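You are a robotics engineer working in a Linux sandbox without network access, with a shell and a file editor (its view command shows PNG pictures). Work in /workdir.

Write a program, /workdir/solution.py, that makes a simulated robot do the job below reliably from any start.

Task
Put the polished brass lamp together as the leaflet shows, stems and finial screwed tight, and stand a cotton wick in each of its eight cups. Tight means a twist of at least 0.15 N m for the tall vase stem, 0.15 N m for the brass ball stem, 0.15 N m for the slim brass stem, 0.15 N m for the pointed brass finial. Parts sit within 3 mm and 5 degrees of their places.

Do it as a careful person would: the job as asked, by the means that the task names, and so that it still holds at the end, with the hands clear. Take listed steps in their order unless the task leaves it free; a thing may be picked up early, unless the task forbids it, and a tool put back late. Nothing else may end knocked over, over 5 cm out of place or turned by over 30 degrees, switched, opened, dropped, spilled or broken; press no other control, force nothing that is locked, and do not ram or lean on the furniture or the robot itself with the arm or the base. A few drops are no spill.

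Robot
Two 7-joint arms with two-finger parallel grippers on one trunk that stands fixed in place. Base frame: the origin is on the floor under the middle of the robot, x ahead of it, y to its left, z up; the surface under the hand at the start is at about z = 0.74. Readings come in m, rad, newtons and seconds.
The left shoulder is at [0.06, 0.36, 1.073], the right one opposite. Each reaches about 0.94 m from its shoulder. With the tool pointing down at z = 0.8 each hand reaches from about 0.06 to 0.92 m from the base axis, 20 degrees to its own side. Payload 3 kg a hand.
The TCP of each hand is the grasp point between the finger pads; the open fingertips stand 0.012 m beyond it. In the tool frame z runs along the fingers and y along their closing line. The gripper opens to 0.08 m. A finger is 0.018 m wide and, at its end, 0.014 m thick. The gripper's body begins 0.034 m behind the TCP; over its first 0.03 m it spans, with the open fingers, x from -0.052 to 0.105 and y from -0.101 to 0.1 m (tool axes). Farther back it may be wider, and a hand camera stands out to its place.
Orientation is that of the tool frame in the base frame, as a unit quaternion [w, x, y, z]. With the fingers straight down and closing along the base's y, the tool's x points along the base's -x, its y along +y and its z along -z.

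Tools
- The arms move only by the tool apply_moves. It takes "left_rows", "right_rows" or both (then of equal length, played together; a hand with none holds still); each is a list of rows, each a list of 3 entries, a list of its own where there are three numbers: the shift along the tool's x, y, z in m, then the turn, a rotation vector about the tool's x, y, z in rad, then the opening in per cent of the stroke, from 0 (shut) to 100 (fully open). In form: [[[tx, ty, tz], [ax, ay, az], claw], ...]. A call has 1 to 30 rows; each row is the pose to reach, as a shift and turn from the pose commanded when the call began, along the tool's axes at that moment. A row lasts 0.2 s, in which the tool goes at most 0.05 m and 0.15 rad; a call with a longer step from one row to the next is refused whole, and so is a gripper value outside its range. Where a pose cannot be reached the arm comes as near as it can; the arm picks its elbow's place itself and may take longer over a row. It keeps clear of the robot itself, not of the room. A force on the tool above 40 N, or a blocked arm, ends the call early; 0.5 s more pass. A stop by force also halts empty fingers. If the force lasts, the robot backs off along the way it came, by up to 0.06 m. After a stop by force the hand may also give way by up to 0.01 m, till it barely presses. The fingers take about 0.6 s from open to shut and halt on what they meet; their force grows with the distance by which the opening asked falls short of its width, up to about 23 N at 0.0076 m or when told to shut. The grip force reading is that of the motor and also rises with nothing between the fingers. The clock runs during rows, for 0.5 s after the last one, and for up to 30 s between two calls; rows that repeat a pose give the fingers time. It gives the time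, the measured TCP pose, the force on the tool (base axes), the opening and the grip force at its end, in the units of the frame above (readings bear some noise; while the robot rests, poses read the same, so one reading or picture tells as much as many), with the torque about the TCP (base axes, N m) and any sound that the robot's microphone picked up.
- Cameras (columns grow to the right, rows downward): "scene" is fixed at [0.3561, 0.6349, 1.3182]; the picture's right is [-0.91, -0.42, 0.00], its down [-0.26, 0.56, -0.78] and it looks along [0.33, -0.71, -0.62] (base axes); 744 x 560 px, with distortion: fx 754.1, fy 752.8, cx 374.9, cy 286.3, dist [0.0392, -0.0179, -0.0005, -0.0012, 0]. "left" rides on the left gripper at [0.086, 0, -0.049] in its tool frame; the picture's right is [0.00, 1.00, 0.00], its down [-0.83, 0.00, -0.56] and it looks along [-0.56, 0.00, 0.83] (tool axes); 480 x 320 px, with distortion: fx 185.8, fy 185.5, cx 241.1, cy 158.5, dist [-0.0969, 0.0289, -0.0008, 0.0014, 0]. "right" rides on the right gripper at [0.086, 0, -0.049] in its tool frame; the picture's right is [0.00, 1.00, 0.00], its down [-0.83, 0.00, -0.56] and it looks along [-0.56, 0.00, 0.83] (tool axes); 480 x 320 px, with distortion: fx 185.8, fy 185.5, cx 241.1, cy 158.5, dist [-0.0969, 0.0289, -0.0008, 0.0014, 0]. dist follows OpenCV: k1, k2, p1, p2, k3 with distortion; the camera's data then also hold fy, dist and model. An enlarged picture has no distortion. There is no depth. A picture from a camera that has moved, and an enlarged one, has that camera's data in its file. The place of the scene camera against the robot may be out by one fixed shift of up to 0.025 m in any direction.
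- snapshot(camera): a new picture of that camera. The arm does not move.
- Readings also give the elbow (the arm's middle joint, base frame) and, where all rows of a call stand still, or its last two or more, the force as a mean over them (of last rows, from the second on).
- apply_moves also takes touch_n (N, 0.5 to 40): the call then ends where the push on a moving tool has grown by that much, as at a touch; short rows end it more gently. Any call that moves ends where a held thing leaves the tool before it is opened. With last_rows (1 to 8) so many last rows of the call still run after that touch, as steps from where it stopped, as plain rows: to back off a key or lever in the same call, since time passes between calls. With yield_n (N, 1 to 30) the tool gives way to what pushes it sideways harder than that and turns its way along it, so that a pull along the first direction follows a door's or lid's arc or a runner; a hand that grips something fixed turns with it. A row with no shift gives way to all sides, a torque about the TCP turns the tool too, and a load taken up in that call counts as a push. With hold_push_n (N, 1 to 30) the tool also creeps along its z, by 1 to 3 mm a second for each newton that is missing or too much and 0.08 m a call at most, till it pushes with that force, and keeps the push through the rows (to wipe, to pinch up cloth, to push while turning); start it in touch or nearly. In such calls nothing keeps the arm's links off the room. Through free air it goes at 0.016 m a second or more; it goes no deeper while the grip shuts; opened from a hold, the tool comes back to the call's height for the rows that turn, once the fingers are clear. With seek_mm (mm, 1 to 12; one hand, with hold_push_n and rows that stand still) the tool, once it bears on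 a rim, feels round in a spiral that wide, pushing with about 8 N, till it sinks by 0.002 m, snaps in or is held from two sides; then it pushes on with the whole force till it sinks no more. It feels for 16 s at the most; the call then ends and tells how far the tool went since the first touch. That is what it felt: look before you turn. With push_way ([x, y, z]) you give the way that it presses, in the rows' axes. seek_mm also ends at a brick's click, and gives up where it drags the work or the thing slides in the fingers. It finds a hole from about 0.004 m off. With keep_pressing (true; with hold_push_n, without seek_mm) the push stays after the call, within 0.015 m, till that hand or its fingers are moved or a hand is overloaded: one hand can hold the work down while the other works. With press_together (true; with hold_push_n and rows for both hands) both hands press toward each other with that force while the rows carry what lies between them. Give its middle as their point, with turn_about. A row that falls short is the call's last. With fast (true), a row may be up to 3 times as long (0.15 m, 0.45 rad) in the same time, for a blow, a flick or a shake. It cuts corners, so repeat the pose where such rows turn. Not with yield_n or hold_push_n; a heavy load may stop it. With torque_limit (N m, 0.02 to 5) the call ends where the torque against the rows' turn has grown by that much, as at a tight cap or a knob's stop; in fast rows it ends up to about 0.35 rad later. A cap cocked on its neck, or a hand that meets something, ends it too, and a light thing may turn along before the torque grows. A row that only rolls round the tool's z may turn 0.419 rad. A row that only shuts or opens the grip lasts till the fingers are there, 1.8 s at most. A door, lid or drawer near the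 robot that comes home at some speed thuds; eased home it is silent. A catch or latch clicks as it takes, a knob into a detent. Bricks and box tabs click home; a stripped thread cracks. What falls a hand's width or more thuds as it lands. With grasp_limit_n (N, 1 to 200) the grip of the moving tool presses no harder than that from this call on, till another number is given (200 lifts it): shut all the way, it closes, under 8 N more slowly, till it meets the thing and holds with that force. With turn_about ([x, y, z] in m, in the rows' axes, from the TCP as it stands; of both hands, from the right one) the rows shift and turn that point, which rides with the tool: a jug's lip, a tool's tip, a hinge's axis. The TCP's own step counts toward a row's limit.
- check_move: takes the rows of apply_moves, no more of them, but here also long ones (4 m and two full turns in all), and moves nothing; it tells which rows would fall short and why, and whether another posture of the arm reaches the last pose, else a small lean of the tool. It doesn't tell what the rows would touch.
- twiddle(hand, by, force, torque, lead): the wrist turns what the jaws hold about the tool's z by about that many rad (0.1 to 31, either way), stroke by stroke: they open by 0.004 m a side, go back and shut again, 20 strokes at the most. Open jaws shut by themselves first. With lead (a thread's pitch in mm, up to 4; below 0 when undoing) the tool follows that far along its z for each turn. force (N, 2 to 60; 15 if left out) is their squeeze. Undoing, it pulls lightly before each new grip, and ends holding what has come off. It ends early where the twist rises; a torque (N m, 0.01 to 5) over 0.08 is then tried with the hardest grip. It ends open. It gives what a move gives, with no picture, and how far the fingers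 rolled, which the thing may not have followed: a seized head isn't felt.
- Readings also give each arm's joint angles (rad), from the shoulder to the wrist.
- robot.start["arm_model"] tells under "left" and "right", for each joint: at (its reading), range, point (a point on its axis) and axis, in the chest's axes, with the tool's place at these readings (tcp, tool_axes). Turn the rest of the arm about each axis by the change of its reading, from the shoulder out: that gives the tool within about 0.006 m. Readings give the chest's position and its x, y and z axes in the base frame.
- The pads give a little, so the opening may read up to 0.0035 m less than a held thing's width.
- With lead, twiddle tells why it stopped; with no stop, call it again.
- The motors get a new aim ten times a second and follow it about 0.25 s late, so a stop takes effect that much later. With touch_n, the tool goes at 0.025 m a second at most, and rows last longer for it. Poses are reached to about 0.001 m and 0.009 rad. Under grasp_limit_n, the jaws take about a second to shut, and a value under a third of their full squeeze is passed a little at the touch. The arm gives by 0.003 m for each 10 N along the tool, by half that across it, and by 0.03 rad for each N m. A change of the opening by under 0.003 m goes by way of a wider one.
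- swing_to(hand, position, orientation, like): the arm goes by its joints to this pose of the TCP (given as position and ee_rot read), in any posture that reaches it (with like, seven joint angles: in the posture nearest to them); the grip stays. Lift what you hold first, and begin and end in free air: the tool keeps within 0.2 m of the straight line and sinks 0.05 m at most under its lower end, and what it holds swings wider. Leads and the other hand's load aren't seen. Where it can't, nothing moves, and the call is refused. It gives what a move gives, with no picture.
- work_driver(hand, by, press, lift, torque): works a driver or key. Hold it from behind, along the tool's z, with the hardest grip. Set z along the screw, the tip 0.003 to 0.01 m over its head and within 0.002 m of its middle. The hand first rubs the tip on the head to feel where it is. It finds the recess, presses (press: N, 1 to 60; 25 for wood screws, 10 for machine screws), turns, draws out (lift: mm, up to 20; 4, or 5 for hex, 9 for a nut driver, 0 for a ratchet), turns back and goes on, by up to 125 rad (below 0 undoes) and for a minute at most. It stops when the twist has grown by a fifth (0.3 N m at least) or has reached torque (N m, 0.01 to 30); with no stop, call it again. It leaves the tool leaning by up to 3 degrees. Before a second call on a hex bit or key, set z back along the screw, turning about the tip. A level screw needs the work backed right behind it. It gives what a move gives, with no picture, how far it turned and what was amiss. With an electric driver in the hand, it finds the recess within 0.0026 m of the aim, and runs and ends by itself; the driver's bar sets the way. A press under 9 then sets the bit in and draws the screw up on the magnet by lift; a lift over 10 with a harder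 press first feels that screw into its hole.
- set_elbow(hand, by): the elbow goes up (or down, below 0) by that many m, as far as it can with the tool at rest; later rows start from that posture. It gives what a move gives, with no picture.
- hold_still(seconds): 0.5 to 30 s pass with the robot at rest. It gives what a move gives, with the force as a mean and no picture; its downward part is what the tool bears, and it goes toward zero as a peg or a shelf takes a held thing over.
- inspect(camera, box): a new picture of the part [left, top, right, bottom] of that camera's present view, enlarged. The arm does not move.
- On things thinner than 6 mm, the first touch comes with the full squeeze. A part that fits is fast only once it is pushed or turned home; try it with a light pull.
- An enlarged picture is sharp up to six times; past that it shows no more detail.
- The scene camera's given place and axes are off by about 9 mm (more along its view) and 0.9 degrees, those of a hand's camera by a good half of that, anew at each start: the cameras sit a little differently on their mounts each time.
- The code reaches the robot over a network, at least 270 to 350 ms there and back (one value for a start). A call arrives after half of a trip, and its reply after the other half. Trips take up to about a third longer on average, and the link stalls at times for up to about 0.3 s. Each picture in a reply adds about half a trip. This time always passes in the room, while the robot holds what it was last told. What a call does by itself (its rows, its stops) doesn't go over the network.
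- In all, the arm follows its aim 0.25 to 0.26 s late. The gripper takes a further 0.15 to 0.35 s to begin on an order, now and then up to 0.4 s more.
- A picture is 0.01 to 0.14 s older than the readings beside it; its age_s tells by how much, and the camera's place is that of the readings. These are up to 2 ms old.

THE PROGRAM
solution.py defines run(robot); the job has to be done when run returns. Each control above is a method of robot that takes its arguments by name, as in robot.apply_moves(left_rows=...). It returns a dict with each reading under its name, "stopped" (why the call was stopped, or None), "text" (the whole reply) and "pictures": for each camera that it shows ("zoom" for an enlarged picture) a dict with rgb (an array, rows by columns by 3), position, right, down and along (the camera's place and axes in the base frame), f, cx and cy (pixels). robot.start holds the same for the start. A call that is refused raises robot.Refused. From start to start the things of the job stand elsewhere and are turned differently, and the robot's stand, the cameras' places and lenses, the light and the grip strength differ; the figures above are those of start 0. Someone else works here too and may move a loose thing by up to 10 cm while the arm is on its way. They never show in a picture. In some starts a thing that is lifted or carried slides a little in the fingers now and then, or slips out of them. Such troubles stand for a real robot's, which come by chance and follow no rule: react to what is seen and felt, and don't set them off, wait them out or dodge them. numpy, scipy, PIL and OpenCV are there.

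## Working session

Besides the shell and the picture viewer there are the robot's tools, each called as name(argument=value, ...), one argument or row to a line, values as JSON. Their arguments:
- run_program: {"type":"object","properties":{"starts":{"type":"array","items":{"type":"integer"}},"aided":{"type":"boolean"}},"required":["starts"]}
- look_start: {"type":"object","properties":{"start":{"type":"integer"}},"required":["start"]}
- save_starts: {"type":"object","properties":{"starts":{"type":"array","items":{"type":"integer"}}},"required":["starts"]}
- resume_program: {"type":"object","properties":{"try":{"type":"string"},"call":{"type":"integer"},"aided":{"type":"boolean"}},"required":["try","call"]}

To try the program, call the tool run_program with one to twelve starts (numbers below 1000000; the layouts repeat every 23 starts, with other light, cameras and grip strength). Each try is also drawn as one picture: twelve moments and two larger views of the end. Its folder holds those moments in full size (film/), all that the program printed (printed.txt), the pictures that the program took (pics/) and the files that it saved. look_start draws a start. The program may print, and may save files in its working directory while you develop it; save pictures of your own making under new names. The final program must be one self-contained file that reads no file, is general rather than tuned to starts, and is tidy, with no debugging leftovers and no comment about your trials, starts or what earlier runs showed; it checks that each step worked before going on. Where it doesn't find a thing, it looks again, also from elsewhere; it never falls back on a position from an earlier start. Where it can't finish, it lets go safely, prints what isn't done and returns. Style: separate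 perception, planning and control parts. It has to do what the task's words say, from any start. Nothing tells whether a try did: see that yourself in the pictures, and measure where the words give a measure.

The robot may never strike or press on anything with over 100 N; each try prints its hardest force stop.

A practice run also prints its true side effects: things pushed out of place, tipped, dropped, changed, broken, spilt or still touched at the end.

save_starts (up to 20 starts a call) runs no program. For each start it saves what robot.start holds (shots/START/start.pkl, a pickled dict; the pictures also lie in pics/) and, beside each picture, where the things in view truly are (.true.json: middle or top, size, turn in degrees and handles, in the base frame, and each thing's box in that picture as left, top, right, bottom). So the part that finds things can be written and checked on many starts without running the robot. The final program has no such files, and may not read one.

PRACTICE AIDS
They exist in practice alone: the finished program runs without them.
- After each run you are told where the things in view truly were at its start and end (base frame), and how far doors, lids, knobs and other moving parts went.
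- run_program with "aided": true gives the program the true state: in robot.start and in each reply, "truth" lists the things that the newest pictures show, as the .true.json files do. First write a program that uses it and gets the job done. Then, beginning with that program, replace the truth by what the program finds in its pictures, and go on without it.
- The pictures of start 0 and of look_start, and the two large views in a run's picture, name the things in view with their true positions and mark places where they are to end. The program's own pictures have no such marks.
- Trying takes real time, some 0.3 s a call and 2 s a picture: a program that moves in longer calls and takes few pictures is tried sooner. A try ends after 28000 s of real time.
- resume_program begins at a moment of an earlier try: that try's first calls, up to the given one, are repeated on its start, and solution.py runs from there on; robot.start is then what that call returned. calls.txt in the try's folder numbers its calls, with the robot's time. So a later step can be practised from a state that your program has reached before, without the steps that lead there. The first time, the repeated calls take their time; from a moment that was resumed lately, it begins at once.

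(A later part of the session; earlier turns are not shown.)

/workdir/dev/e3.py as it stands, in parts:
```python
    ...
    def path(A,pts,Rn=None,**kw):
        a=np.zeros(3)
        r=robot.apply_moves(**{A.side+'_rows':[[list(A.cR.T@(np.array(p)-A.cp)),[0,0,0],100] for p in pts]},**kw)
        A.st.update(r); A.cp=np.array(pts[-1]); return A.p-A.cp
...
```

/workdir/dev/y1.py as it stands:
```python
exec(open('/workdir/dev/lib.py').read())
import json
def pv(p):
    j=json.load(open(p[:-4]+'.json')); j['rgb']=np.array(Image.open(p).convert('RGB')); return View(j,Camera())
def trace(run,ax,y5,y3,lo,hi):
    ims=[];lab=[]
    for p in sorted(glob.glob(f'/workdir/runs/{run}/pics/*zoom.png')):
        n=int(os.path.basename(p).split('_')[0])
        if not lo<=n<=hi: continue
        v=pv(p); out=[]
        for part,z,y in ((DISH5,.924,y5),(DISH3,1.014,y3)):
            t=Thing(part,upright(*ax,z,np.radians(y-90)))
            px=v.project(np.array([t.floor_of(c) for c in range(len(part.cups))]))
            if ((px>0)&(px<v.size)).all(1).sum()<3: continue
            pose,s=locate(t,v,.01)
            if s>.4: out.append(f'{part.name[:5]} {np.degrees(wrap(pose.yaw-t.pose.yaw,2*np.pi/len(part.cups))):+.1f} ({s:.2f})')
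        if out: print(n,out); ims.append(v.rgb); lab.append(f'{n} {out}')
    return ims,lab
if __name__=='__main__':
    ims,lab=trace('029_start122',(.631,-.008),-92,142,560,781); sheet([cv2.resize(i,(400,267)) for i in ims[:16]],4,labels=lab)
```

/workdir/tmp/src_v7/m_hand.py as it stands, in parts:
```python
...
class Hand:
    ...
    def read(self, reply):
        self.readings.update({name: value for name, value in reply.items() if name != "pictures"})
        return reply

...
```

```bash
cd /workdir && grep twiddle runs/032_start121/calls.txt | tr '\n' ';'; echo; grep twiddle runs/032_start128/calls.txt | tr '\n' ';'; echo; python - <<'E'
__name__='x'
exec(open('/workdir/dev/y1.py').read())
trace('032_start121',(.617,-.028),-16,-69,480,730)
ps=sorted(glob.glob('/workdir/runs/032_start136/pics/*.png'))
print([os.path.basename(p)[:5] for p in ps[-90:]])
E
sed -n '455,520p' runs/032_start136/calls.txt | awk '{printf "%s %s %s; ",$1,$2,substr($4,1,3)}'; sed -n '100,150p;175,215p' src/p_scout.py
```

```text
198 455.0 s twiddle;200 483.8 s twiddle;202 498.6 s twiddle;251 665.9 s twiddle;253 696.1 s twiddle;255 710.5 s twiddle;433 1119.6 s twiddle;435 1148.8 s twiddle;437 1157.1 s twiddle;439 1179.8 s twiddle;557 1487.2 s twiddle;559 1552.8 s twiddle;561 1594.8 s twiddle;563 1610.3 s twiddle;
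335 755.1 s twiddle;337 784.8 s twiddle;339 799.5 s twiddle;389 965.4 s twiddle;391 995.4 s twiddle;393 1010.0 s twiddle;572 1430.0 s twiddle;574 1460.3 s twiddle;576 1478.4 s twiddle;578 1501.2 s twiddle;660 1761.6 s twiddle;662 1827.5 s twiddle;664 1868.7 s twiddle;666 1883.4 s twiddle;
480 ['five- +1.3 (0.43)']
494 ['five- -0.3 (0.51)']
532 ['five- -0.1 (0.77)']
540 ['three +1.1 (0.82)']
542 ['three +1.0 (0.76)']
544 ['three +1.0 (0.79)']
547 ['five- +0.5 (0.41)', 'three +0.6 (0.69)']
555 ['five- -0.1 (0.78)']
564 ['three +0.3 (0.84)']
566 ['three +0.2 (0.76)']
568 ['three +0.0 (0.79)']
571 ['five- +0.1 (0.40)', 'three +0.0 (0.64)']
576 ['five- -0.1 (0.78)']
584 ['three +0.1 (0.84)']
596 ['three +0.4 (0.59)']
597 ['three +0.1 (0.82)']
599 ['three +0.0 (0.63)']
603 ['three -0.5 (0.47)']
630 ['three +0.0 (0.58)']
643 ['three +0.0 (0.52)']
666 ['three -0.2 (0.63)']
686 ['three -0.2 (0.66)']
702 ['three -0.3 (0.53)']
['425_z', '427_z', '429_z', '432_z', '437_z', '438_z', '440_z', '441_z', '446_z', '449_z', '451_z', '454_z', '458_z', '459_z', '462_z', '463_z', '468_z', '470_z', '472_z', '475_z', '479_z', '480_z', '482_z', '483_z', '493_z', '496_z', '498_z', '501_z', '505_z', '507_z', '508_z', '510_z', '515_z', '518_z', '520_z', '523_z', '526_l', '528_l', '530_l', '532_l', '535_r', '537_r', '539_r', '541_r', '544_z', '548_z', '554_z', '558_l', '560_l', '562_l', '564_l', '566_l', '568_l', '570_l', '572_l', '574_l', '578_r', '580_r', '582_r', '584_r', '586_r', '588_r', '590_r', '592_r', '594_r', '597_l', '600_l', '603_l', '605_l', '607_l', '609_l', '611_l', '613_l', '615_l', '617_l', '620_l', '622_l', '625_r', '627_r', '629_r', '631_r', '633_r', '635_r', '637_r', '639_r', '641_r', '643_r', '645_r', '647_r', '650_z']
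455 1174.9 ins; 456 1177.5 app; 457 1177.9 ins; 458 1180.4 app; 459 1183.5 app; 460 1185.7 app; 461 1192.2 app; 462 1192.7 ins; 463 1199.6 app; 464 1199.9 ins; 465 1203.9 app; 466 1204.3 ins; 467 1209.5 app; 468 1214.3 app; 469 1214.7 ins; 470 1219.7 app; 471 1223.8 app; 472 1224.2 sna; 473 1226.9 app; 474 1227.3 sna; 475 1230.0 app; 476 1230.5 sna; 477 1234.0 app; 478 1234.4 sna; 479 1238.1 app; 480 1242.0 app; 481 1242.5 sna; 482 1245.2 app; 483 1245.6 sna; 484 1248.2 app; 485 1248.7 sna; 486 1252.2 app; 487 1252.6 sna; 488 1256.8 app; 489 1260.3 app; 490 1260.7 ins; 491 1266.3 app; 492 1270.8 app; 493 1271.2 ins; 494 1275.8 app; 495 1280.3 app; 496 1281.8 set; 497 1285.8 app; 498 1290.3 app; 499 1290.7 ins; 500 1295.1 app; 501 1299.6 app; 502 1302.5 app; 503 1303.0 sna; 504 1305.8 app; 505 1306.2 sna; 506 1309.1 app; 507 1309.5 sna; 508 1312.1 app; 509 1312.5 sna; 510 1315.4 app; 511 1315.8 sna; 512 1318.7 app; 513 1319.1 sna; 514 1321.8 app; 515 1322.2 sna; 516 1325.0 app; 517 1325.5 sna; 518 1328.3 app; 519 1328.7 sna; 520 1333.2 app;             if WICK in bench.missing:
                self.examine_wicks(batch, stops, fallen)

    def search_dishes(self):
        """Look for missing wicks in the dishes, which they may have fallen into."""
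        for dish in [thing for thing in self.bench.things if thing.part.cups]:
            for stop in self.bench.vantages(dish, 3):
                for hand in self.visit([stop] * (WICK in self.bench.missing)):
                    others = [thing for thing in self.bench.things if thing.part is WICK]
                    self.examine_wicks(pale_spots(dish, hand.zoom_on([dish], 0.01), others), [stop], True)

    def take_stock(self, place):
        """Look at the loose things round a place, where they may have been knocked, and forget those that are gone."""
        for thing in [thing for thing in self.bench.loose if apart(thing.middle, place) < 0.22]:
            if not self.confirm(thing):
                self.bench.forget(thing)

    def search_round(self, place):
        """Look for the missing parts from the posts near a place, and then from others till all are found."""
        near = sorted(self.open_stops(all_posts()), key=lambda stop: apart(stop[1].at, place))[:8]
        self.search(sorted(near, key=lambda stop: stop[0].side), True)
        if self.bench.missing:
            self.take_stock(place)
        for yaw, offset in ((-0.7, 0.05), (0.7, -0.03)):
            if self.bench.missing:
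                self.search(all_posts(yaw, offset), True)
            if WICK in self.bench.missing and yaw < 0:
                self.search_dishes()

    def survey(self):
        """Calibrate the cameras, map the clutter and find all parts."""
        bench, stops = self.bench, all_posts()
        for hand in self.hands.values():
            hand.move(Pose(on_table(hand.aim.at) + UP * (hand.arm.rest.at[2] - TABLE_Z), hand.aim.axes))
        views = self.sweep(stops)
        for hand in self.hands.values():
            hand.camera.learn_grey([view for view in views if view.camera is hand.camera])
        self.calibrate_from_afar([thing for _, thing in share_out(guess_brass(views, BRASS_PARTS), 0.5)])
        points, brightness = stereo_points(views), bright_table(views)
        bench.clutter = Clutter.mapped(points[points[:, 2] > TABLE_Z + 0.115], brightness, [])
        self.search(stops, False, views)
        for yaw, offset in ((-0.7, 0.05), (0.7, -0.03)):
            if bench.missing:
                self.search(all_posts(yaw, offset), False)
        if FOOT in bench.missing:
            raise Trouble("the lamp foot was not found")
        bench.clutter = Clutter.mapped(points, brightness, bench.loose)
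        bench.extent = np.array([thing.pose.at[:2] for thing in bench.loose])
        bench.lamp.parts = [thing for thing in bench.loose if thing.part is FOOT]
        bench.forget(bench.lamp.parts[0])

    def find_on_stud(self, thing):
        """See whether the lamp's next part has dropped onto the stud. If it has, it counts as put on."""
        bench, lamp, before = self.bench, self.bench.lamp, thing.pose
        if thing.part is not lamp.next_part or apart(before.at, lamp.seat) > 0.06:
            return False
        thing.pose = upright(*lamp.perch(thing.part), before.yaw)
        sightings = [locate(thing, hand.zoom_on([thing], 0.01), 3 * MM, bench.hiding(thing))
                     for hand in self.visit(bench.vantages(thing, 2))]
        note("stud", *itertools.chain(*sightings))
        if sightings and all(support > enough(thing.part) and apart(pose.at, lamp.seat) < 4 * MM
                             for pose, support in sightings):
            bench.put_on(thing, sightings[-1][0].yaw)
            return True
        thing.pose = before
        return False

    def find_again(self, thing):
        """Find a thing that is not where it was. What was on the lamp counts as on it unless it turns up elsewhere."""
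        bench, lamp = self.bench, self.bench.lamp
        if thing in lamp.parts:
            self.find_lamp()
        if thing is lamp.parts[0] or self.find_on_stud(thing) or self.confirm(thing) or thing in lamp.parts[:-1]:
            return
        before = Lamp(list(lamp.parts), dict(lamp.wicks))
        lamp.parts = [other for other in lamp.parts if other is not thing]
        bench.forget(thing)
        count = bench.missing.count(thing.part)
        self.search_round(thing.pose.at)
        if bench.missing.count(thing.part) == count:
            lamp.parts, lamp.wicks = before.parts, before.wicks
```

View /workdir/runs/032_start136/film.png

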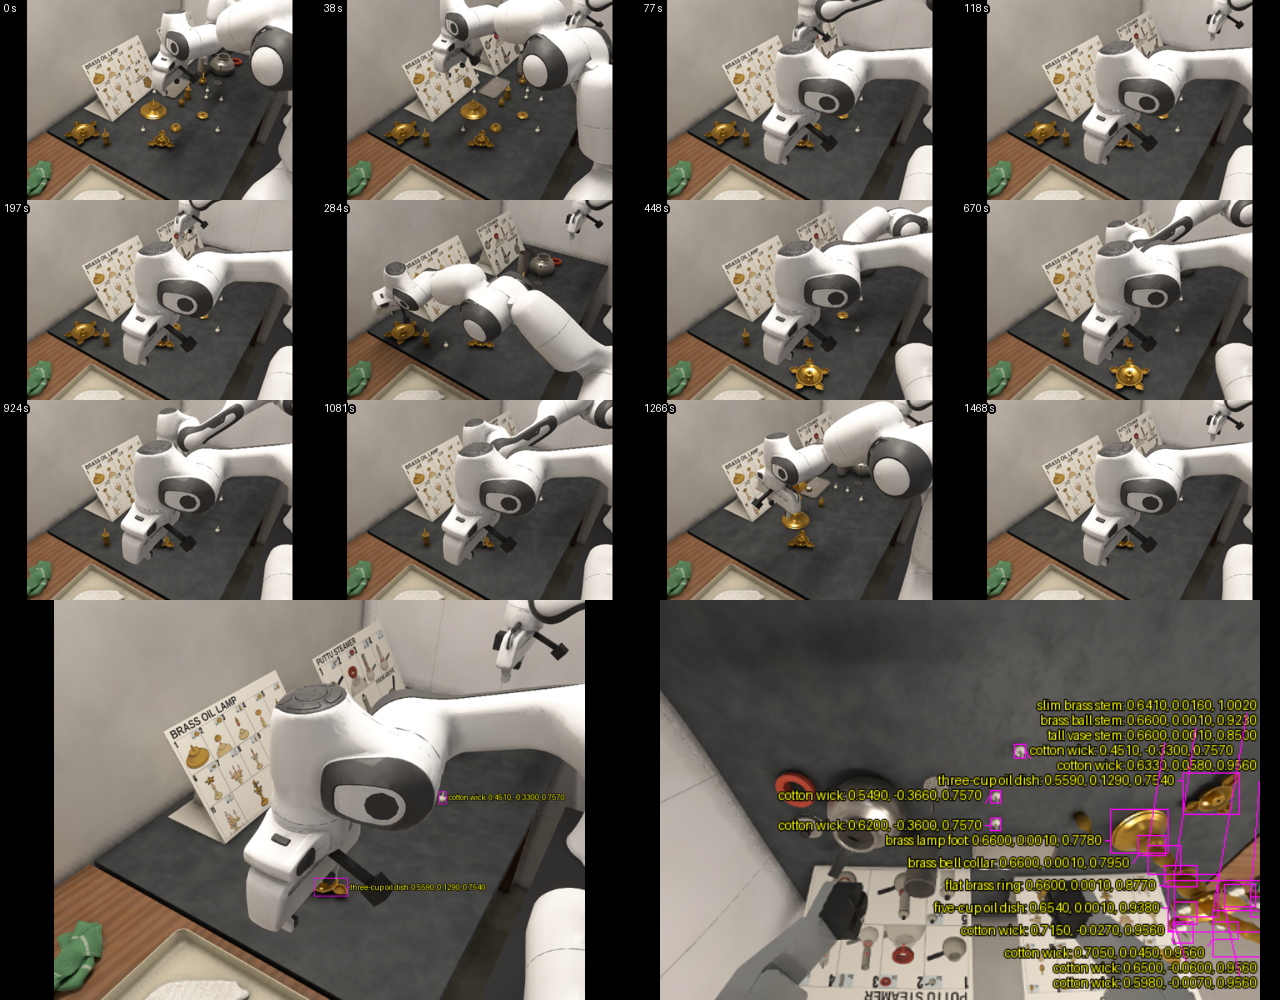

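```bash
cd /workdir; cmp solution.py tmp/solution_final_v3.py && echo same; wc -l src/*.py solution.py; cat src/s_job.py
```

```text
same
    84 src/a_head.py
   183 src/b_parts.py
   252 src/c_view.py
   358 src/d_find.py
    40 src/e_calib.py
   179 src/f_stereo.py
   150 src/h_arm.py
   165 src/i_space.py
   486 src/j_plan.py
   237 src/m_hand.py
   204 src/p_scout.py
   290 src/r_work.py
   294 src/s_job.py
  2905 solution.py
  5827 total


# --------------------------------------------------------------------------
# The job
# --------------------------------------------------------------------------


class Job:
    """Chooses the next step from what is known of the table, and deals with steps that go wrong."""

    PATIENCE = 30

    def __init__(self, robot):
        self.robot = robot
        readings = dict(robot.start)
        self.hands = {side: Hand(robot, side, readings) for side in SIDES}
        self.bench = Bench(Clutter())
        self.scout = Scout(self.hands, self.bench)
        self.origin = self.destination = None
        self.vetted, self.astray, self.lost, self.unchecked = set(), set(), [], []
        self.tries = Counter()

    @property
    def foot(self):
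        return self.bench.lamp.parts[0]

    @property
    def site(self):
        """Where the lamp is to be built."""
        return self.foot.pose.at if self.destination is None else self.destination

    @property
    def planned_lamp(self):
        return self.bench.lamp if self.destination is None else Lamp([Thing(FOOT, Pose(self.destination))])

    def worker(self, arm):
        return Worker(self.scout.call(arm), self.bench)

    def choose_site(self):
        """Choose where to build. Once a part is on the foot, the lamp stays where it is."""
        self.origin, site = self.foot.pose.at, self.bench.choose_site()
        movable = len(self.bench.lamp.parts) == 1 and self.tries[self.foot] < 4
        self.destination = site if movable and apart(site, self.origin) > 5 * MM else None
        self.vetted.clear()

    def shift(self, thing, grasp, target):
        note("SHIFT", thing, grasp.arm.side, grasp.hold.pitch, grasp.hold.width, grasp.cost, target.pose.at)
        self.tries[thing] += 1
        worker = self.worker(grasp.arm)
        worker.take(thing, grasp)
        worker.stand(target)

    def settle_foot(self):
        """Carry the foot to the site, or else build where it stands."""
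        bench, target = self.bench, self.bench.spot_for(self.foot, self.site)
        free = all(apart(thing.middle, self.site) > FOOT.radius + thing.part.radius + 4 * MM for thing in bench.loose)
        grasp = find_grasp(FOOT, bench.spot_of(self.foot), target) if free and self.tries[self.foot] < 4 else None
        if grasp:
            self.shift(self.foot, grasp, target)
        else:
            self.vetted.clear()
        self.origin, self.destination = self.foot.pose.at, None

    def shifts(self, thing, urgent):
        """The ways to try to get a thing to a handy place, the best first: what is moved, and how that is planned."""
        bench, lamp = self.bench, self.planned_lamp

        def elsewhere(moved, place):
            return apart(place, thing.middle) > (0.05 if moved is thing else 0.18)

        def handy(moved, place):
            return (moved is thing or elsewhere(moved, place)) and bench.handy(moved, lamp, place)

        def standing(moved, suits, give=0.0):
            return moved, partial(bench.plan_shift, moved, self.site, partial(suits, moved), give)

        def laying(give):
            return thing, partial(bench.plan_laying, thing, self.site, give)

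        yield standing(thing, handy)
        if thing.fallen:
            yield from (standing(thing, elsewhere), laying(0.0))
        blockers = [] if bench.ways_to_lift(thing)[1] else bench.blockers(thing)
        yield from (standing(other, handy) for other in blockers)
        if thing.fallen:
            yield from (laying(5 * MM), laying(0.01), standing(thing, elsewhere, 0.01), laying(0.016))
        else:
            yield from (standing(thing, handy, give) for give in (5 * MM, 0.01))
            yield from (standing(thing, elsewhere, give) for give in (0.0, 0.01, 0.016) if urgent)
        yield from (standing(other, elsewhere) for other in blockers if urgent or thing.fallen)

    def relocate(self, thing, urgent):
        """Move a thing toward a handy place, or first a neighbour that is in the way. Tells whether there was a way."""
        for moved, planner in self.shifts(thing, urgent):
            plan = planner() if self.tries[moved] < (10 if moved.fallen else 6) else None
            if plan:
                self.shift(moved, *plan)
                return True
        return False

    def vet(self, thing):
        """Move a thing now if it would be hard to take when its turn comes."""
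        spent = self.tries[thing] >= 3 and not thing.fallen
        if spent or self.bench.handy(thing, self.planned_lamp) or not self.relocate(thing, False):
            self.vetted.add(thing)

    def park(self, hand):
        """Stand what a hand holds on a free place, or else put it back."""
        bench, thing = self.bench, hand.load
        worker = self.worker(hand.arm)
        worker.check_hold()
        self.vetted.discard(thing)
        for place in bench.parking_places(thing, self.site, [hand.arm]):
            spot = bench.spot_for(thing, place)
            if footing(hand.arm, thing.part, spot, hand.held, hand.hold.gap)[1]:
                return worker.stand(spot)
        return worker.put_back()

    def add_part(self, part):
        bench = self.bench
        thing = next((thing for thing in bench.loose if thing.part is part), None)
        if thing is None:
            raise Hopeless(f"the {part.name} was not found")
        target = bench.seat_for(thing)
        grasp = None if thing.fallen else find_grasp(part, bench.spot_of(thing), target)
        if grasp:
            note("PART", thing, grasp.arm.side, grasp.cost)
            worker = self.worker(grasp.arm)
            worker.take(thing, grasp)
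            worker.mount(target)
        elif not self.relocate(thing, True):
            raise Hopeless(f"the {part.name} can't be got at")

    def set_anew(self, top):
        """Have the lamp's top part lifted off and put on again, if a hand can do that."""
        self.tries[top.part] += 1
        bench = self.bench
        bench.loose.append(bench.lamp.parts.pop())
        self.vetted.add(top)
        if find_grasp(top.part, bench.spot_of(top), bench.seat_for(top)) is None:
            bench.put_on(top, top.pose.yaw)

    def tighten(self, top):
        """Screw the lamp's top part tight. The dish under it may turn along, so that has to be looked at afterwards."""
        lamp = self.bench.lamp
        grasp = min(map(self.bench.screwing_grasp, ARMS.values()),
                    key=lambda grasp: grasp.cost + 3 * apart(self.hands[grasp.arm.side].aim.at, top.pose.at))
        self.tries[top.part] += 1
        self.unchecked = lamp.dishes + list(lamp.wicks) * (top.part is SLIM)
        if grasp.cost < np.inf:
            self.worker(grasp.arm).screw(grasp)

    def add_wick(self, dish, cup):
        """Fill a cup with the nearest wick that can be brought there. One that is astray in it is set right."""
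        bench, floor = self.bench, dish.floor_of(cup)
        wicks = sorted((thing for thing in bench.loose if thing.part is WICK),
                       key=lambda wick: np.linalg.norm(wick.middle - floor))
        wicks = [wick for wick in wicks[:1] if np.linalg.norm(wick.middle - floor) < 0.035] or wicks
        for wick in wicks:
            target = bench.cup_for(wick, dish, cup)
            grasp = None if wick.fallen else find_grasp(WICK, bench.spot_of(wick), target)
            if grasp:
                note("WICK", wick, grasp.arm.side, grasp.hold.pitch, grasp.cost)
                worker = self.worker(grasp.arm)
                worker.take(wick, grasp)
                self.tries[dish, cup] += 1
                self.astray.discard((dish, cup))
                worker.set_wick(target, dish, cup)
                if len(bench.lamp.wicks) == ALL_PARTS.count(WICK):
                    self.unchecked = bench.lamp.dishes + list(bench.lamp.wicks)
                if worker.wick_astray(dish, cup, 2 * MM):
                    self.redo(dish, cup)
                return
        if not any(self.relocate(wick, True) for wick in wicks):
            self.tries[dish, cup] = self.PATIENCE

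    def redo(self, dish, cup):
        """Have a wick that is astray in its cup set anew, if a hand can get at it."""
        bench, wick = self.bench, self.bench.lamp.wicks[dish, cup]
        self.astray.add((dish, cup))
        print(f"A wick of the {dish.part.name} is astray in its cup.")
        if self.tries[dish, cup] < 3 and find_grasp(WICK, bench.spot_of(wick), bench.cup_for(wick, dish, cup)):
            bench.forget(wick)
            bench.loose.append(wick)
            self.vetted.add(wick)

    def check(self, item):
        """Look at a dish of the lamp, or at the wick in one of its cups."""
        lamp = self.bench.lamp
        if item in lamp.parts and not self.scout.confirm(item):
            raise Lost(item, "can't be made out")
        if item in lamp.wicks:
            wick, seen = lamp.wicks[item], False
            for hand in self.scout.visit(self.bench.vantages(wick, 3)):
                with suppress(Lost):
                    if not Worker(hand, self.bench).wick_astray(*item, 2.3 * MM):
                        self.astray.discard(item)
                        return
                    seen = True
            if not seen:
                raise Lost(wick, "can't be made out in its cup")
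            self.redo(*item)

    def step(self):
        """Take the next step. Tells whether there was one."""
        bench, lamp, top = self.bench, self.bench.lamp, self.bench.lamp.parts[-1]
        laden = [hand for hand in self.hands.values() if hand.load]
        unvetted = [thing for thing in bench.loose if thing not in self.vetted]
        cups = [cup for cup in lamp.empty_cups if self.tries[cup] < 6]
        if self.lost:
            self.scout.find_again(self.lost.pop())
        elif laden:
            self.park(laden[0])
        elif self.origin is None or apart(self.foot.pose.at, self.origin) > 0.02:
            self.choose_site()
        elif unvetted:
            self.vet(min(unvetted, key=lambda thing: apart(thing.pose.at, self.site)))
        elif self.destination is not None:
            self.settle_foot()
        elif top.part.lead and top.part not in lamp.tight and self.tries[top.part] < 3:
            self.tighten(top)
        elif self.unchecked:
            self.check(self.unchecked.pop(0))
        elif cups:
            self.add_wick(*cups[0])
        elif top.part is DISH3 and abs(lamp.twist) > np.radians(2) and self.tries[DISH3] < 2:
            self.set_anew(top)
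        elif lamp.next_part:
            self.add_part(lamp.next_part)
        else:
            return False
        return True

    def recover(self, trouble):
        """Back out of a step that went wrong."""
        note("TROUBLE", type(trouble).__name__, trouble)
        print(f"Setback: {trouble}.")
        if isinstance(trouble, Lost):
            self.lost.append(trouble.thing)
        for hand in self.hands.values():
            if hand.task and type(trouble) not in (Shifted, Lost):
                self.bench.shunned.append((hand.arm, hand.task))
            try:
                hand.withdraw()
            except Lost as slip:
                self.lost.append(slip.thing)

    def build(self):
        for _ in range(self.PATIENCE):
            try:
                while self.step():
                    pass
                return
            except Hopeless:
                raise
            except (Trouble, self.robot.Refused) as trouble:
                self.recover(trouble)
        raise Hopeless("too many steps went wrong")

    def stand_clear(self):
        """Put down what is still held, and take both hands away."""
        for hand in self.hands.values():
            with suppress(Trouble, self.robot.Refused):
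                hand.withdraw()
                if hand.load:
                    self.park(hand)
            with suppress(Trouble, self.robot.Refused):
                hand.withdraw()
                self.scout.rest(hand)

    def undone(self):
        """List what is not done."""
        lamp = self.bench.lamp
        faults = [f"the {part.name} is not on the lamp" for part in BRASS_PARTS[max(len(lamp.parts), 1):]]
        faults += [f"the {thing.part.name} is not known to be tight" for thing in lamp.parts
                   if thing.part.lead and thing.part not in lamp.tight]
        if len(lamp.dishes) > 1 and abs(lamp.twist) > np.radians(5):
            faults.append(f"the {DISH3.name} is turned off its place")
        faults += [f"a wick of the {dish.part.name} leans or is off its cup's middle" for dish, cup in lamp.wicks
                   if (dish, cup) in self.astray]
        empty = ALL_PARTS.count(WICK) - len(lamp.wicks)
        return faults + [f"{empty} of the cups have no wick"] * (empty > 0)


def run(robot):
    job = Job(robot)
    try:
        job.scout.survey()
        job.build()
    except Exception as trouble:  # Whatever ends the job, the hands still have to let go safely.
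        print(f"Stopped: {trouble}.")
    job.stand_clear()
    faults = job.undone()
    print(f"Not done: {'; '.join(faults)}." if faults else "The lamp is together and has a wick in each cup.")
```

```bash
cd /workdir; cat src/r_work.py
```

```text
SEATED = 0.18
TWISTS = (0.25, 0.21, 0.18, 0.16)
FIRM_TWISTS = (0.4, 0.32, *TWISTS)


class HoleSearch:
    """A belief about where a stud's tip is. A bore's mouth is a cone, so the nearer a miss, the deeper it ends."""

    MOUTH, CATCH = 2.6 * MM, 0.75 * MM

    def __init__(self, tip):
        steps = np.linspace(-4, 4, 41) * MM
        offsets = np.array([(x, y, 0) for x in steps for y in steps])
        spread = np.linalg.norm(offsets, axis=1) / MM
        self.places, self.heights = tip + offsets, tip[2] + steps
        self.belief = np.outer(np.exp(-0.5 * (spread / 0.7) ** 2) + 0.05 * np.exp(-0.5 * (spread / 1.7) ** 2),
                               np.exp(-0.5 * (steps / MM - 0.3) ** 2))

    def catches(self, aims):
        return np.exp(-(apart(aims[..., None, :], self.places) / self.CATCH) ** 3)

    def best(self):
        return self.places[(self.catches(self.places) @ self.belief.sum(1)).argmax()]

    def missed(self, base):
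        """Take in where the part's base was stopped."""
        sinks = np.maximum(self.MOUTH - apart(self.places, base), 0)
        errors = base[2] + sinks[:, None] - self.heights
        self.belief *= (1 - 0.85 * self.catches(base))[:, None] * (np.exp(-0.5 * (errors / (0.3 * MM)) ** 2) + 0.05)
        self.belief /= self.belief.sum()


class Worker:
    """The skills of a hand with one part: taking it, standing it, putting it on the stud and screwing it."""

    def __init__(self, hand, bench):
        self.hand, self.bench = hand, bench
        self.hold_seen = True

    def sight(self, thing, reach):
        """Look closely at a thing and correct its pose. Gives the picture."""
        view = self.hand.zoom_on([thing], reach + 5 * MM)
        pose, support = locate(thing, view, reach, self.bench.hiding(thing))
        note("sight", thing, pose, support)
        if support < enough(thing.part):
            raise Lost(thing, "is not where it was")
        self.bench.place(thing, pose)
        return view

    def glimpse(self, thing, reach):
        """Like a sight, but it may come to nothing where something is in the way. Gives the pictures that show it."""
        try:
            return [self.sight(thing, reach)]
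        except Lost:
            if self.bench.space().sees(self.hand.preview().pose.at, thing) > 6 * MM:
                raise
            return []

    def take(self, thing, grasp):
        """Pick up a thing, looking at it again on the way down."""
        hand, hold, planned = self.hand, grasp.hold, replace(thing)

        def over(height):
            if np.linalg.norm(thing.ends - planned.ends, axis=1).max() > 5 * MM:
                raise Shifted(f"the {thing.part.name} is off the place that was planned for")
            return grasp.pose.shifted(thing.middle - planned.middle + UP * height)

        def descend(height):
            if hand.feel(over(height), 6) and hand.pose.at[2] > over(height + 3 * MM).at[2]:
                raise Missed(thing, "could not be got at")

        hand.opening = hold.gap
        hand.enter(grasp.pose, UP * grasp.lift, self.bench.space())
        views = self.glimpse(thing, 0.02)
        descend(0.036)
        views += self.glimpse(thing, 6 * MM if views else 0.012)
        if len(views) == 2:
            thing.pose = triangulate(thing, views, self.bench.hiding(thing))
        note("both", thing, thing.pose)
        descend(0.0)
        hand.grip(0, grasp_limit_n=8 if thing.part is WICK else 200)
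        if not -4.5 * MM < hand.width - hold.width < 5 * MM:
            hand.grip(hold.gap)
            raise Missed(thing, "did not come between the fingers")
        hand.take_up(thing, hold, hold.after if hold.thin and not thing.fallen else self.measure_hold(thing))
        hand.source = hand.aim
        note("held", thing, hand.held)
        hand.move(hand.aim.shifted(UP * 0.008), pace=0.004)
        hand.withdraw(0.02)

    def measure_hold(self, thing):
        """The pose in the tool's frame of a thing that is gripped but still rests where it was."""
        view = self.hand.zoom_on([thing], 6 * MM)
        pose, support = fit(thing.model, [view], SLIDING, 2.5 * MM, self.bench.hiding(thing), thing.part.balance)
        note("gripped", thing, pose, support)
        tool = self.hand.tool_in(view)
        centred = thing.pose.shifted(-tool.axes[:, 1] * tool.inward(thing.middle)[1] * (1, 1, 0))
        credible = support > (0.6 if thing.part is WICK else 0.35) and apart(pose.at, centred.at) < 3 * MM
        return tool.inverse() @ (pose if credible else centred)

    def check_hold(self):
        """See whether the part has slid in the fingers, and note how it sits now. Tells whether it has."""
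        hand, thing = self.hand, self.hand.load
        view = hand.zoom_on([thing], 0.012)
        pose, support, before = refit_held(thing, hand.tool_in(view), view, hand.hold.thin)
        shift = np.linalg.norm(Thing(thing.part, pose).ends - thing.ends, axis=1).max()
        note("hold", thing, pose, support, before, shift, hand.tool_in(view).inverse() @ pose)
        self.hold_seen = max(support, before) > 0.3
        slid = self.hold_seen and shift > MM and support > before + 0.1
        if slid:
            print(f"The {thing.part.name} is {shift / MM:.0f} mm off its place in the fingers.")
            hand.take_up(thing, hand.hold, hand.tool_in(view).inverse() @ pose)
        return slid

    def carry_to(self, spot, aside=0.0):
        """Carry the part to over a spot. Gives the tool pose that sets it there."""
        hand, thing = self.hand, self.hand.load
        for _ in range(4):
            pose = footing(hand.arm, thing.part, spot, hand.held, hand.hold.gap)[1]
            if pose is None:
                raise NoWay(f"the {thing.part.name} can't be set down as it is held")
            hand.enter(pose, UP * spot.lift - aside * pose.axes[:, 0], self.bench.space([thing]), 0.025)
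            if not self.check_hold():
                return pose
        raise Trouble(f"the {thing.part.name} keeps sliding in the fingers")

    def carry_to_lamp(self, spot, top, aside=0.0):
        """Carry the part to over a spot on this part of the lamp. Gives its yaw there, and a picture of the lamp."""
        yaw = (self.carry_to(spot, aside) @ self.hand.held).yaw
        if not self.hold_seen:
            raise Trouble(f"the {self.hand.load.part.name} can't be made out in the fingers")
        before = top.pose.at
        view = self.sight(top, 8 * MM)
        if apart(top.pose.at, before) > 6 * MM:
            raise Shifted("the lamp has moved")
        return yaw, view

    def tool_for(self, base, yaw):
        return upright(*base, yaw) @ self.hand.held.inverse()

    def lower(self, height, force, step):
        """Lower the part's base to this height. Tells whether it met something on the way."""
        return self.hand.feel(self.hand.aim.shifted(UP * (height - self.hand.load.pose.at[2])), force, step)

    def let_go(self):
        hand = self.hand
        hand.load = None
        hand.grip(hand.hold.gap)

    def stand(self, spot):
        """Set the part down on the table. A wick is too light and soft to be felt landing."""
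        hand, thing = self.hand, self.hand.load
        pose = self.carry_to(spot)
        depth = -0.3 * MM if thing.part is WICK and self.hold_seen else 5 * MM
        hand.move(pose.shifted(UP * 0.045), pace=0.02)
        if not hand.feel(pose.shifted(UP * 0.007), 4):
            hand.feel(pose.shifted(-UP * depth), 3.5, 1.2 * MM)
        elif self.hold_seen:
            self.bench.taken.append(spot.pose.at)
            raise Trouble(f"something stands where the {thing.part.name} was to go")
        self.let_go()
        thing.pose = spot.pose @ upright(0, 0, 0, thing.pose.yaw)
        hand.withdraw()
        self.glimpse(thing, 0.012)

    def put_back(self):
        """Leave the part where it was taken from."""
        hand = self.hand
        hand.enter(hand.source, UP * 0.06, self.bench.space([hand.load]), 0.025)
        hand.feel(hand.source, 4)
        self.let_go()
        hand.withdraw()

    def stud_place(self, view):
        """Where the tip of the lamp's stud is. A loose part round it may be off its middle."""
        lamp = self.bench.lamp
        if lamp.stem is not lamp.parts[-1]:
            pose, _ = fit(lamp.stem.model, [view], SLIDING[:2] * 0.06, MM, self.bench.hiding(lamp.stem))
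            lamp.place(lamp.stem, pose)
        return lamp.tip

    def find_stud(self, tip, yaw):
        """Dab the part lightly on the stud's tip till its bore goes over it."""
        hand, thing = self.hand, self.hand.load
        search = HoleSearch(tip)
        hand.move(self.tool_for(tip + UP * 0.025, yaw), pace=0.015)
        self.check_hold()
        for attempt in range(30):
            hand.move(self.tool_for(search.best() + UP * 3.5 * MM, yaw), pace=0.008)
            blocked = self.lower(tip[2] - 4 * MM, 2.5, 0.8 * MM)
            note("peck", blocked, thing.pose.at - tip)
            if not blocked or thing.pose.at[2] < tip[2] - 2.7 * MM:
                return
            search.missed(thing.pose.at)
            hand.move(hand.aim.shifted(UP * 4 * MM), pace=0.004)
            if attempt % 3 == 0:
                self.check_hold()
        raise Trouble(f"the {thing.part.name} does not go over the stud")

    def mount(self, spot):
        """Lower the part over the lamp's stud till it rests on the part below or on its thread, and leave it there."""
        hand, thing, lamp = self.hand, self.hand.load, self.bench.lamp
        yaw, view = self.carry_to_lamp(spot, lamp.parts[-1], 0.03 if thing.part.cups else 0.0)
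        self.find_stud(self.stud_place(view), yaw)
        rest = lamp.perch(thing.part)
        for force in (5, 8):
            self.lower(rest[2] - 2.5 * MM, force, 2 * MM)
            note("rest", thing.pose.at - lamp.tip, thing.pose.at[2] - rest[2])
            if thing.pose.at[2] < rest[2] + 2.5 * MM:
                break
        else:
            raise Trouble(f"the {thing.part.name} sticks on the stud")
        self.let_go()
        self.bench.put_on(thing, thing.pose.yaw)
        hand.withdraw()
        self.sight(thing, 4 * MM)

    def turn_top(self, by, twist, squeeze=60):
        """Set the hand squarely round the lamp's top part and turn it. Tells whether the twist rose as asked."""
        hand, lamp = self.hand, self.bench.lamp
        top = lamp.parts[-1]
        axes = hand_axes(hand.arm.yaw_and_lean(hand.aim)[0])
        hand.feel(Pose(top.pose.outward(UP * top.part.grip_height), axes), 6, 2.5 * MM)
        rolled, risen = hand.twiddle(by=by, force=squeeze, torque=twist, lead=float(np.copysign(top.part.lead, by)))
        turns = np.clip(np.copysign(rolled, by) / (2 * np.pi), lamp.turns_left - top.part.turns, lamp.turns_left)
        top.pose = top.pose.shifted(-UP * turns * top.part.lead * MM)
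        return risen

    def screw(self, grasp):
        """Run the lamp's top part down its thread and tighten it, with less twist each time that the fingers slip.

        The finial's twist also bears on the slim stem, which turns one dish against the other if it gives way.
        So that stem is made the tighter of the two, and the finial is brought to its seat with a light grip.
        """
        hand, lamp = self.hand, self.bench.lamp
        top = lamp.parts[-1]
        hand.opening = grasp.hold.gap
        hand.enter(grasp.pose, UP * grasp.lift, self.bench.space())
        runs = [(15, 15)] * (top.part.turns // 3) + [(9, 15)] * (top.part is FINIAL) + [(9, 60)] * 2
        seated = any(self.turn_top(by, SEATED, squeeze) for by, squeeze in runs)
        if lamp.turns_left > 1:
            self.turn_top(2 * np.pi * (lamp.turns_left - top.part.turns) - 1, 1.0)
            hand.grip(grasp.hold.gap)
            raise Trouble(f"the {top.part.name} went askew on its thread")
        top.pose = top.pose.shifted(-UP * lamp.turns_left * top.part.lead * MM)
        twists = FIRM_TWISTS if top.part is SLIM else TWISTS
        reached = SEATED if seated else 0.0
        reached = next((twist for twist in twists if twist > reached and self.turn_top(1, twist)), reached)
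        if reached:
            lamp.tight.add(top.part)
            print(f"The {top.part.name} is tight at {reached} N m.")
        note("screwed", top, seated, top.part in lamp.tight)
        hand.grip(grasp.hold.gap)
        hand.withdraw()
        self.sight(top, 4 * MM)

    def set_wick(self, spot, dish, cup):
        """Stand the wick in a cup."""
        hand, wick = self.hand, self.hand.load
        yaw, _ = self.carry_to_lamp(spot, dish)
        hand.move(self.tool_for(dish.floor_of(cup) + UP * 0.02, yaw), pace=0.015)
        self.check_hold()
        floor = cup_floor(dish, cup, hand.zoom(dish.floor_of(cup), 0.022), 0.6 * MM, self.bench.hiding(dish))
        note("floor", floor - dish.floor_of(cup))
        correction = np.zeros(3)
        for _ in range(5):
            hand.move(*(self.tool_for(floor + correction + UP * height, yaw) for height in (0.013, 0.008)), pace=0.008)
            self.lower(floor[2] + 0.8 * MM, 3, 1.5 * MM)
            note("cup", wick.pose.at - floor)
            if apart(wick.pose.at, floor) < 0.7 * MM:
                break
            correction -= 0.5 * (wick.pose.at - floor) * (1, 1, 0)
        if wick.pose.at[2] > floor[2] + 4 * MM:
            raise Trouble("the wick does not go into its cup")
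        self.let_go()
        wick.pose = Pose(floor)
        self.bench.forget(wick)
        self.bench.lamp.wicks[dish, cup] = wick
        hand.withdraw()

    def wick_astray(self, dish, cup, tolerance):
        """Look at the wick in a cup. Tells whether it leans or is off the cup's middle."""
        wick = self.bench.lamp.wicks[dish, cup]
        view = self.sight(wick, 6 * MM)
        offset = apart(wick.pose.at, cup_floor(dish, cup, view, 4 * MM, self.bench.hiding(dish)))
        lean = lean_of(wick, view, self.bench.hiding(wick))
        note("wick", offset, lean)
        return offset > tolerance or lean > 0.1
```

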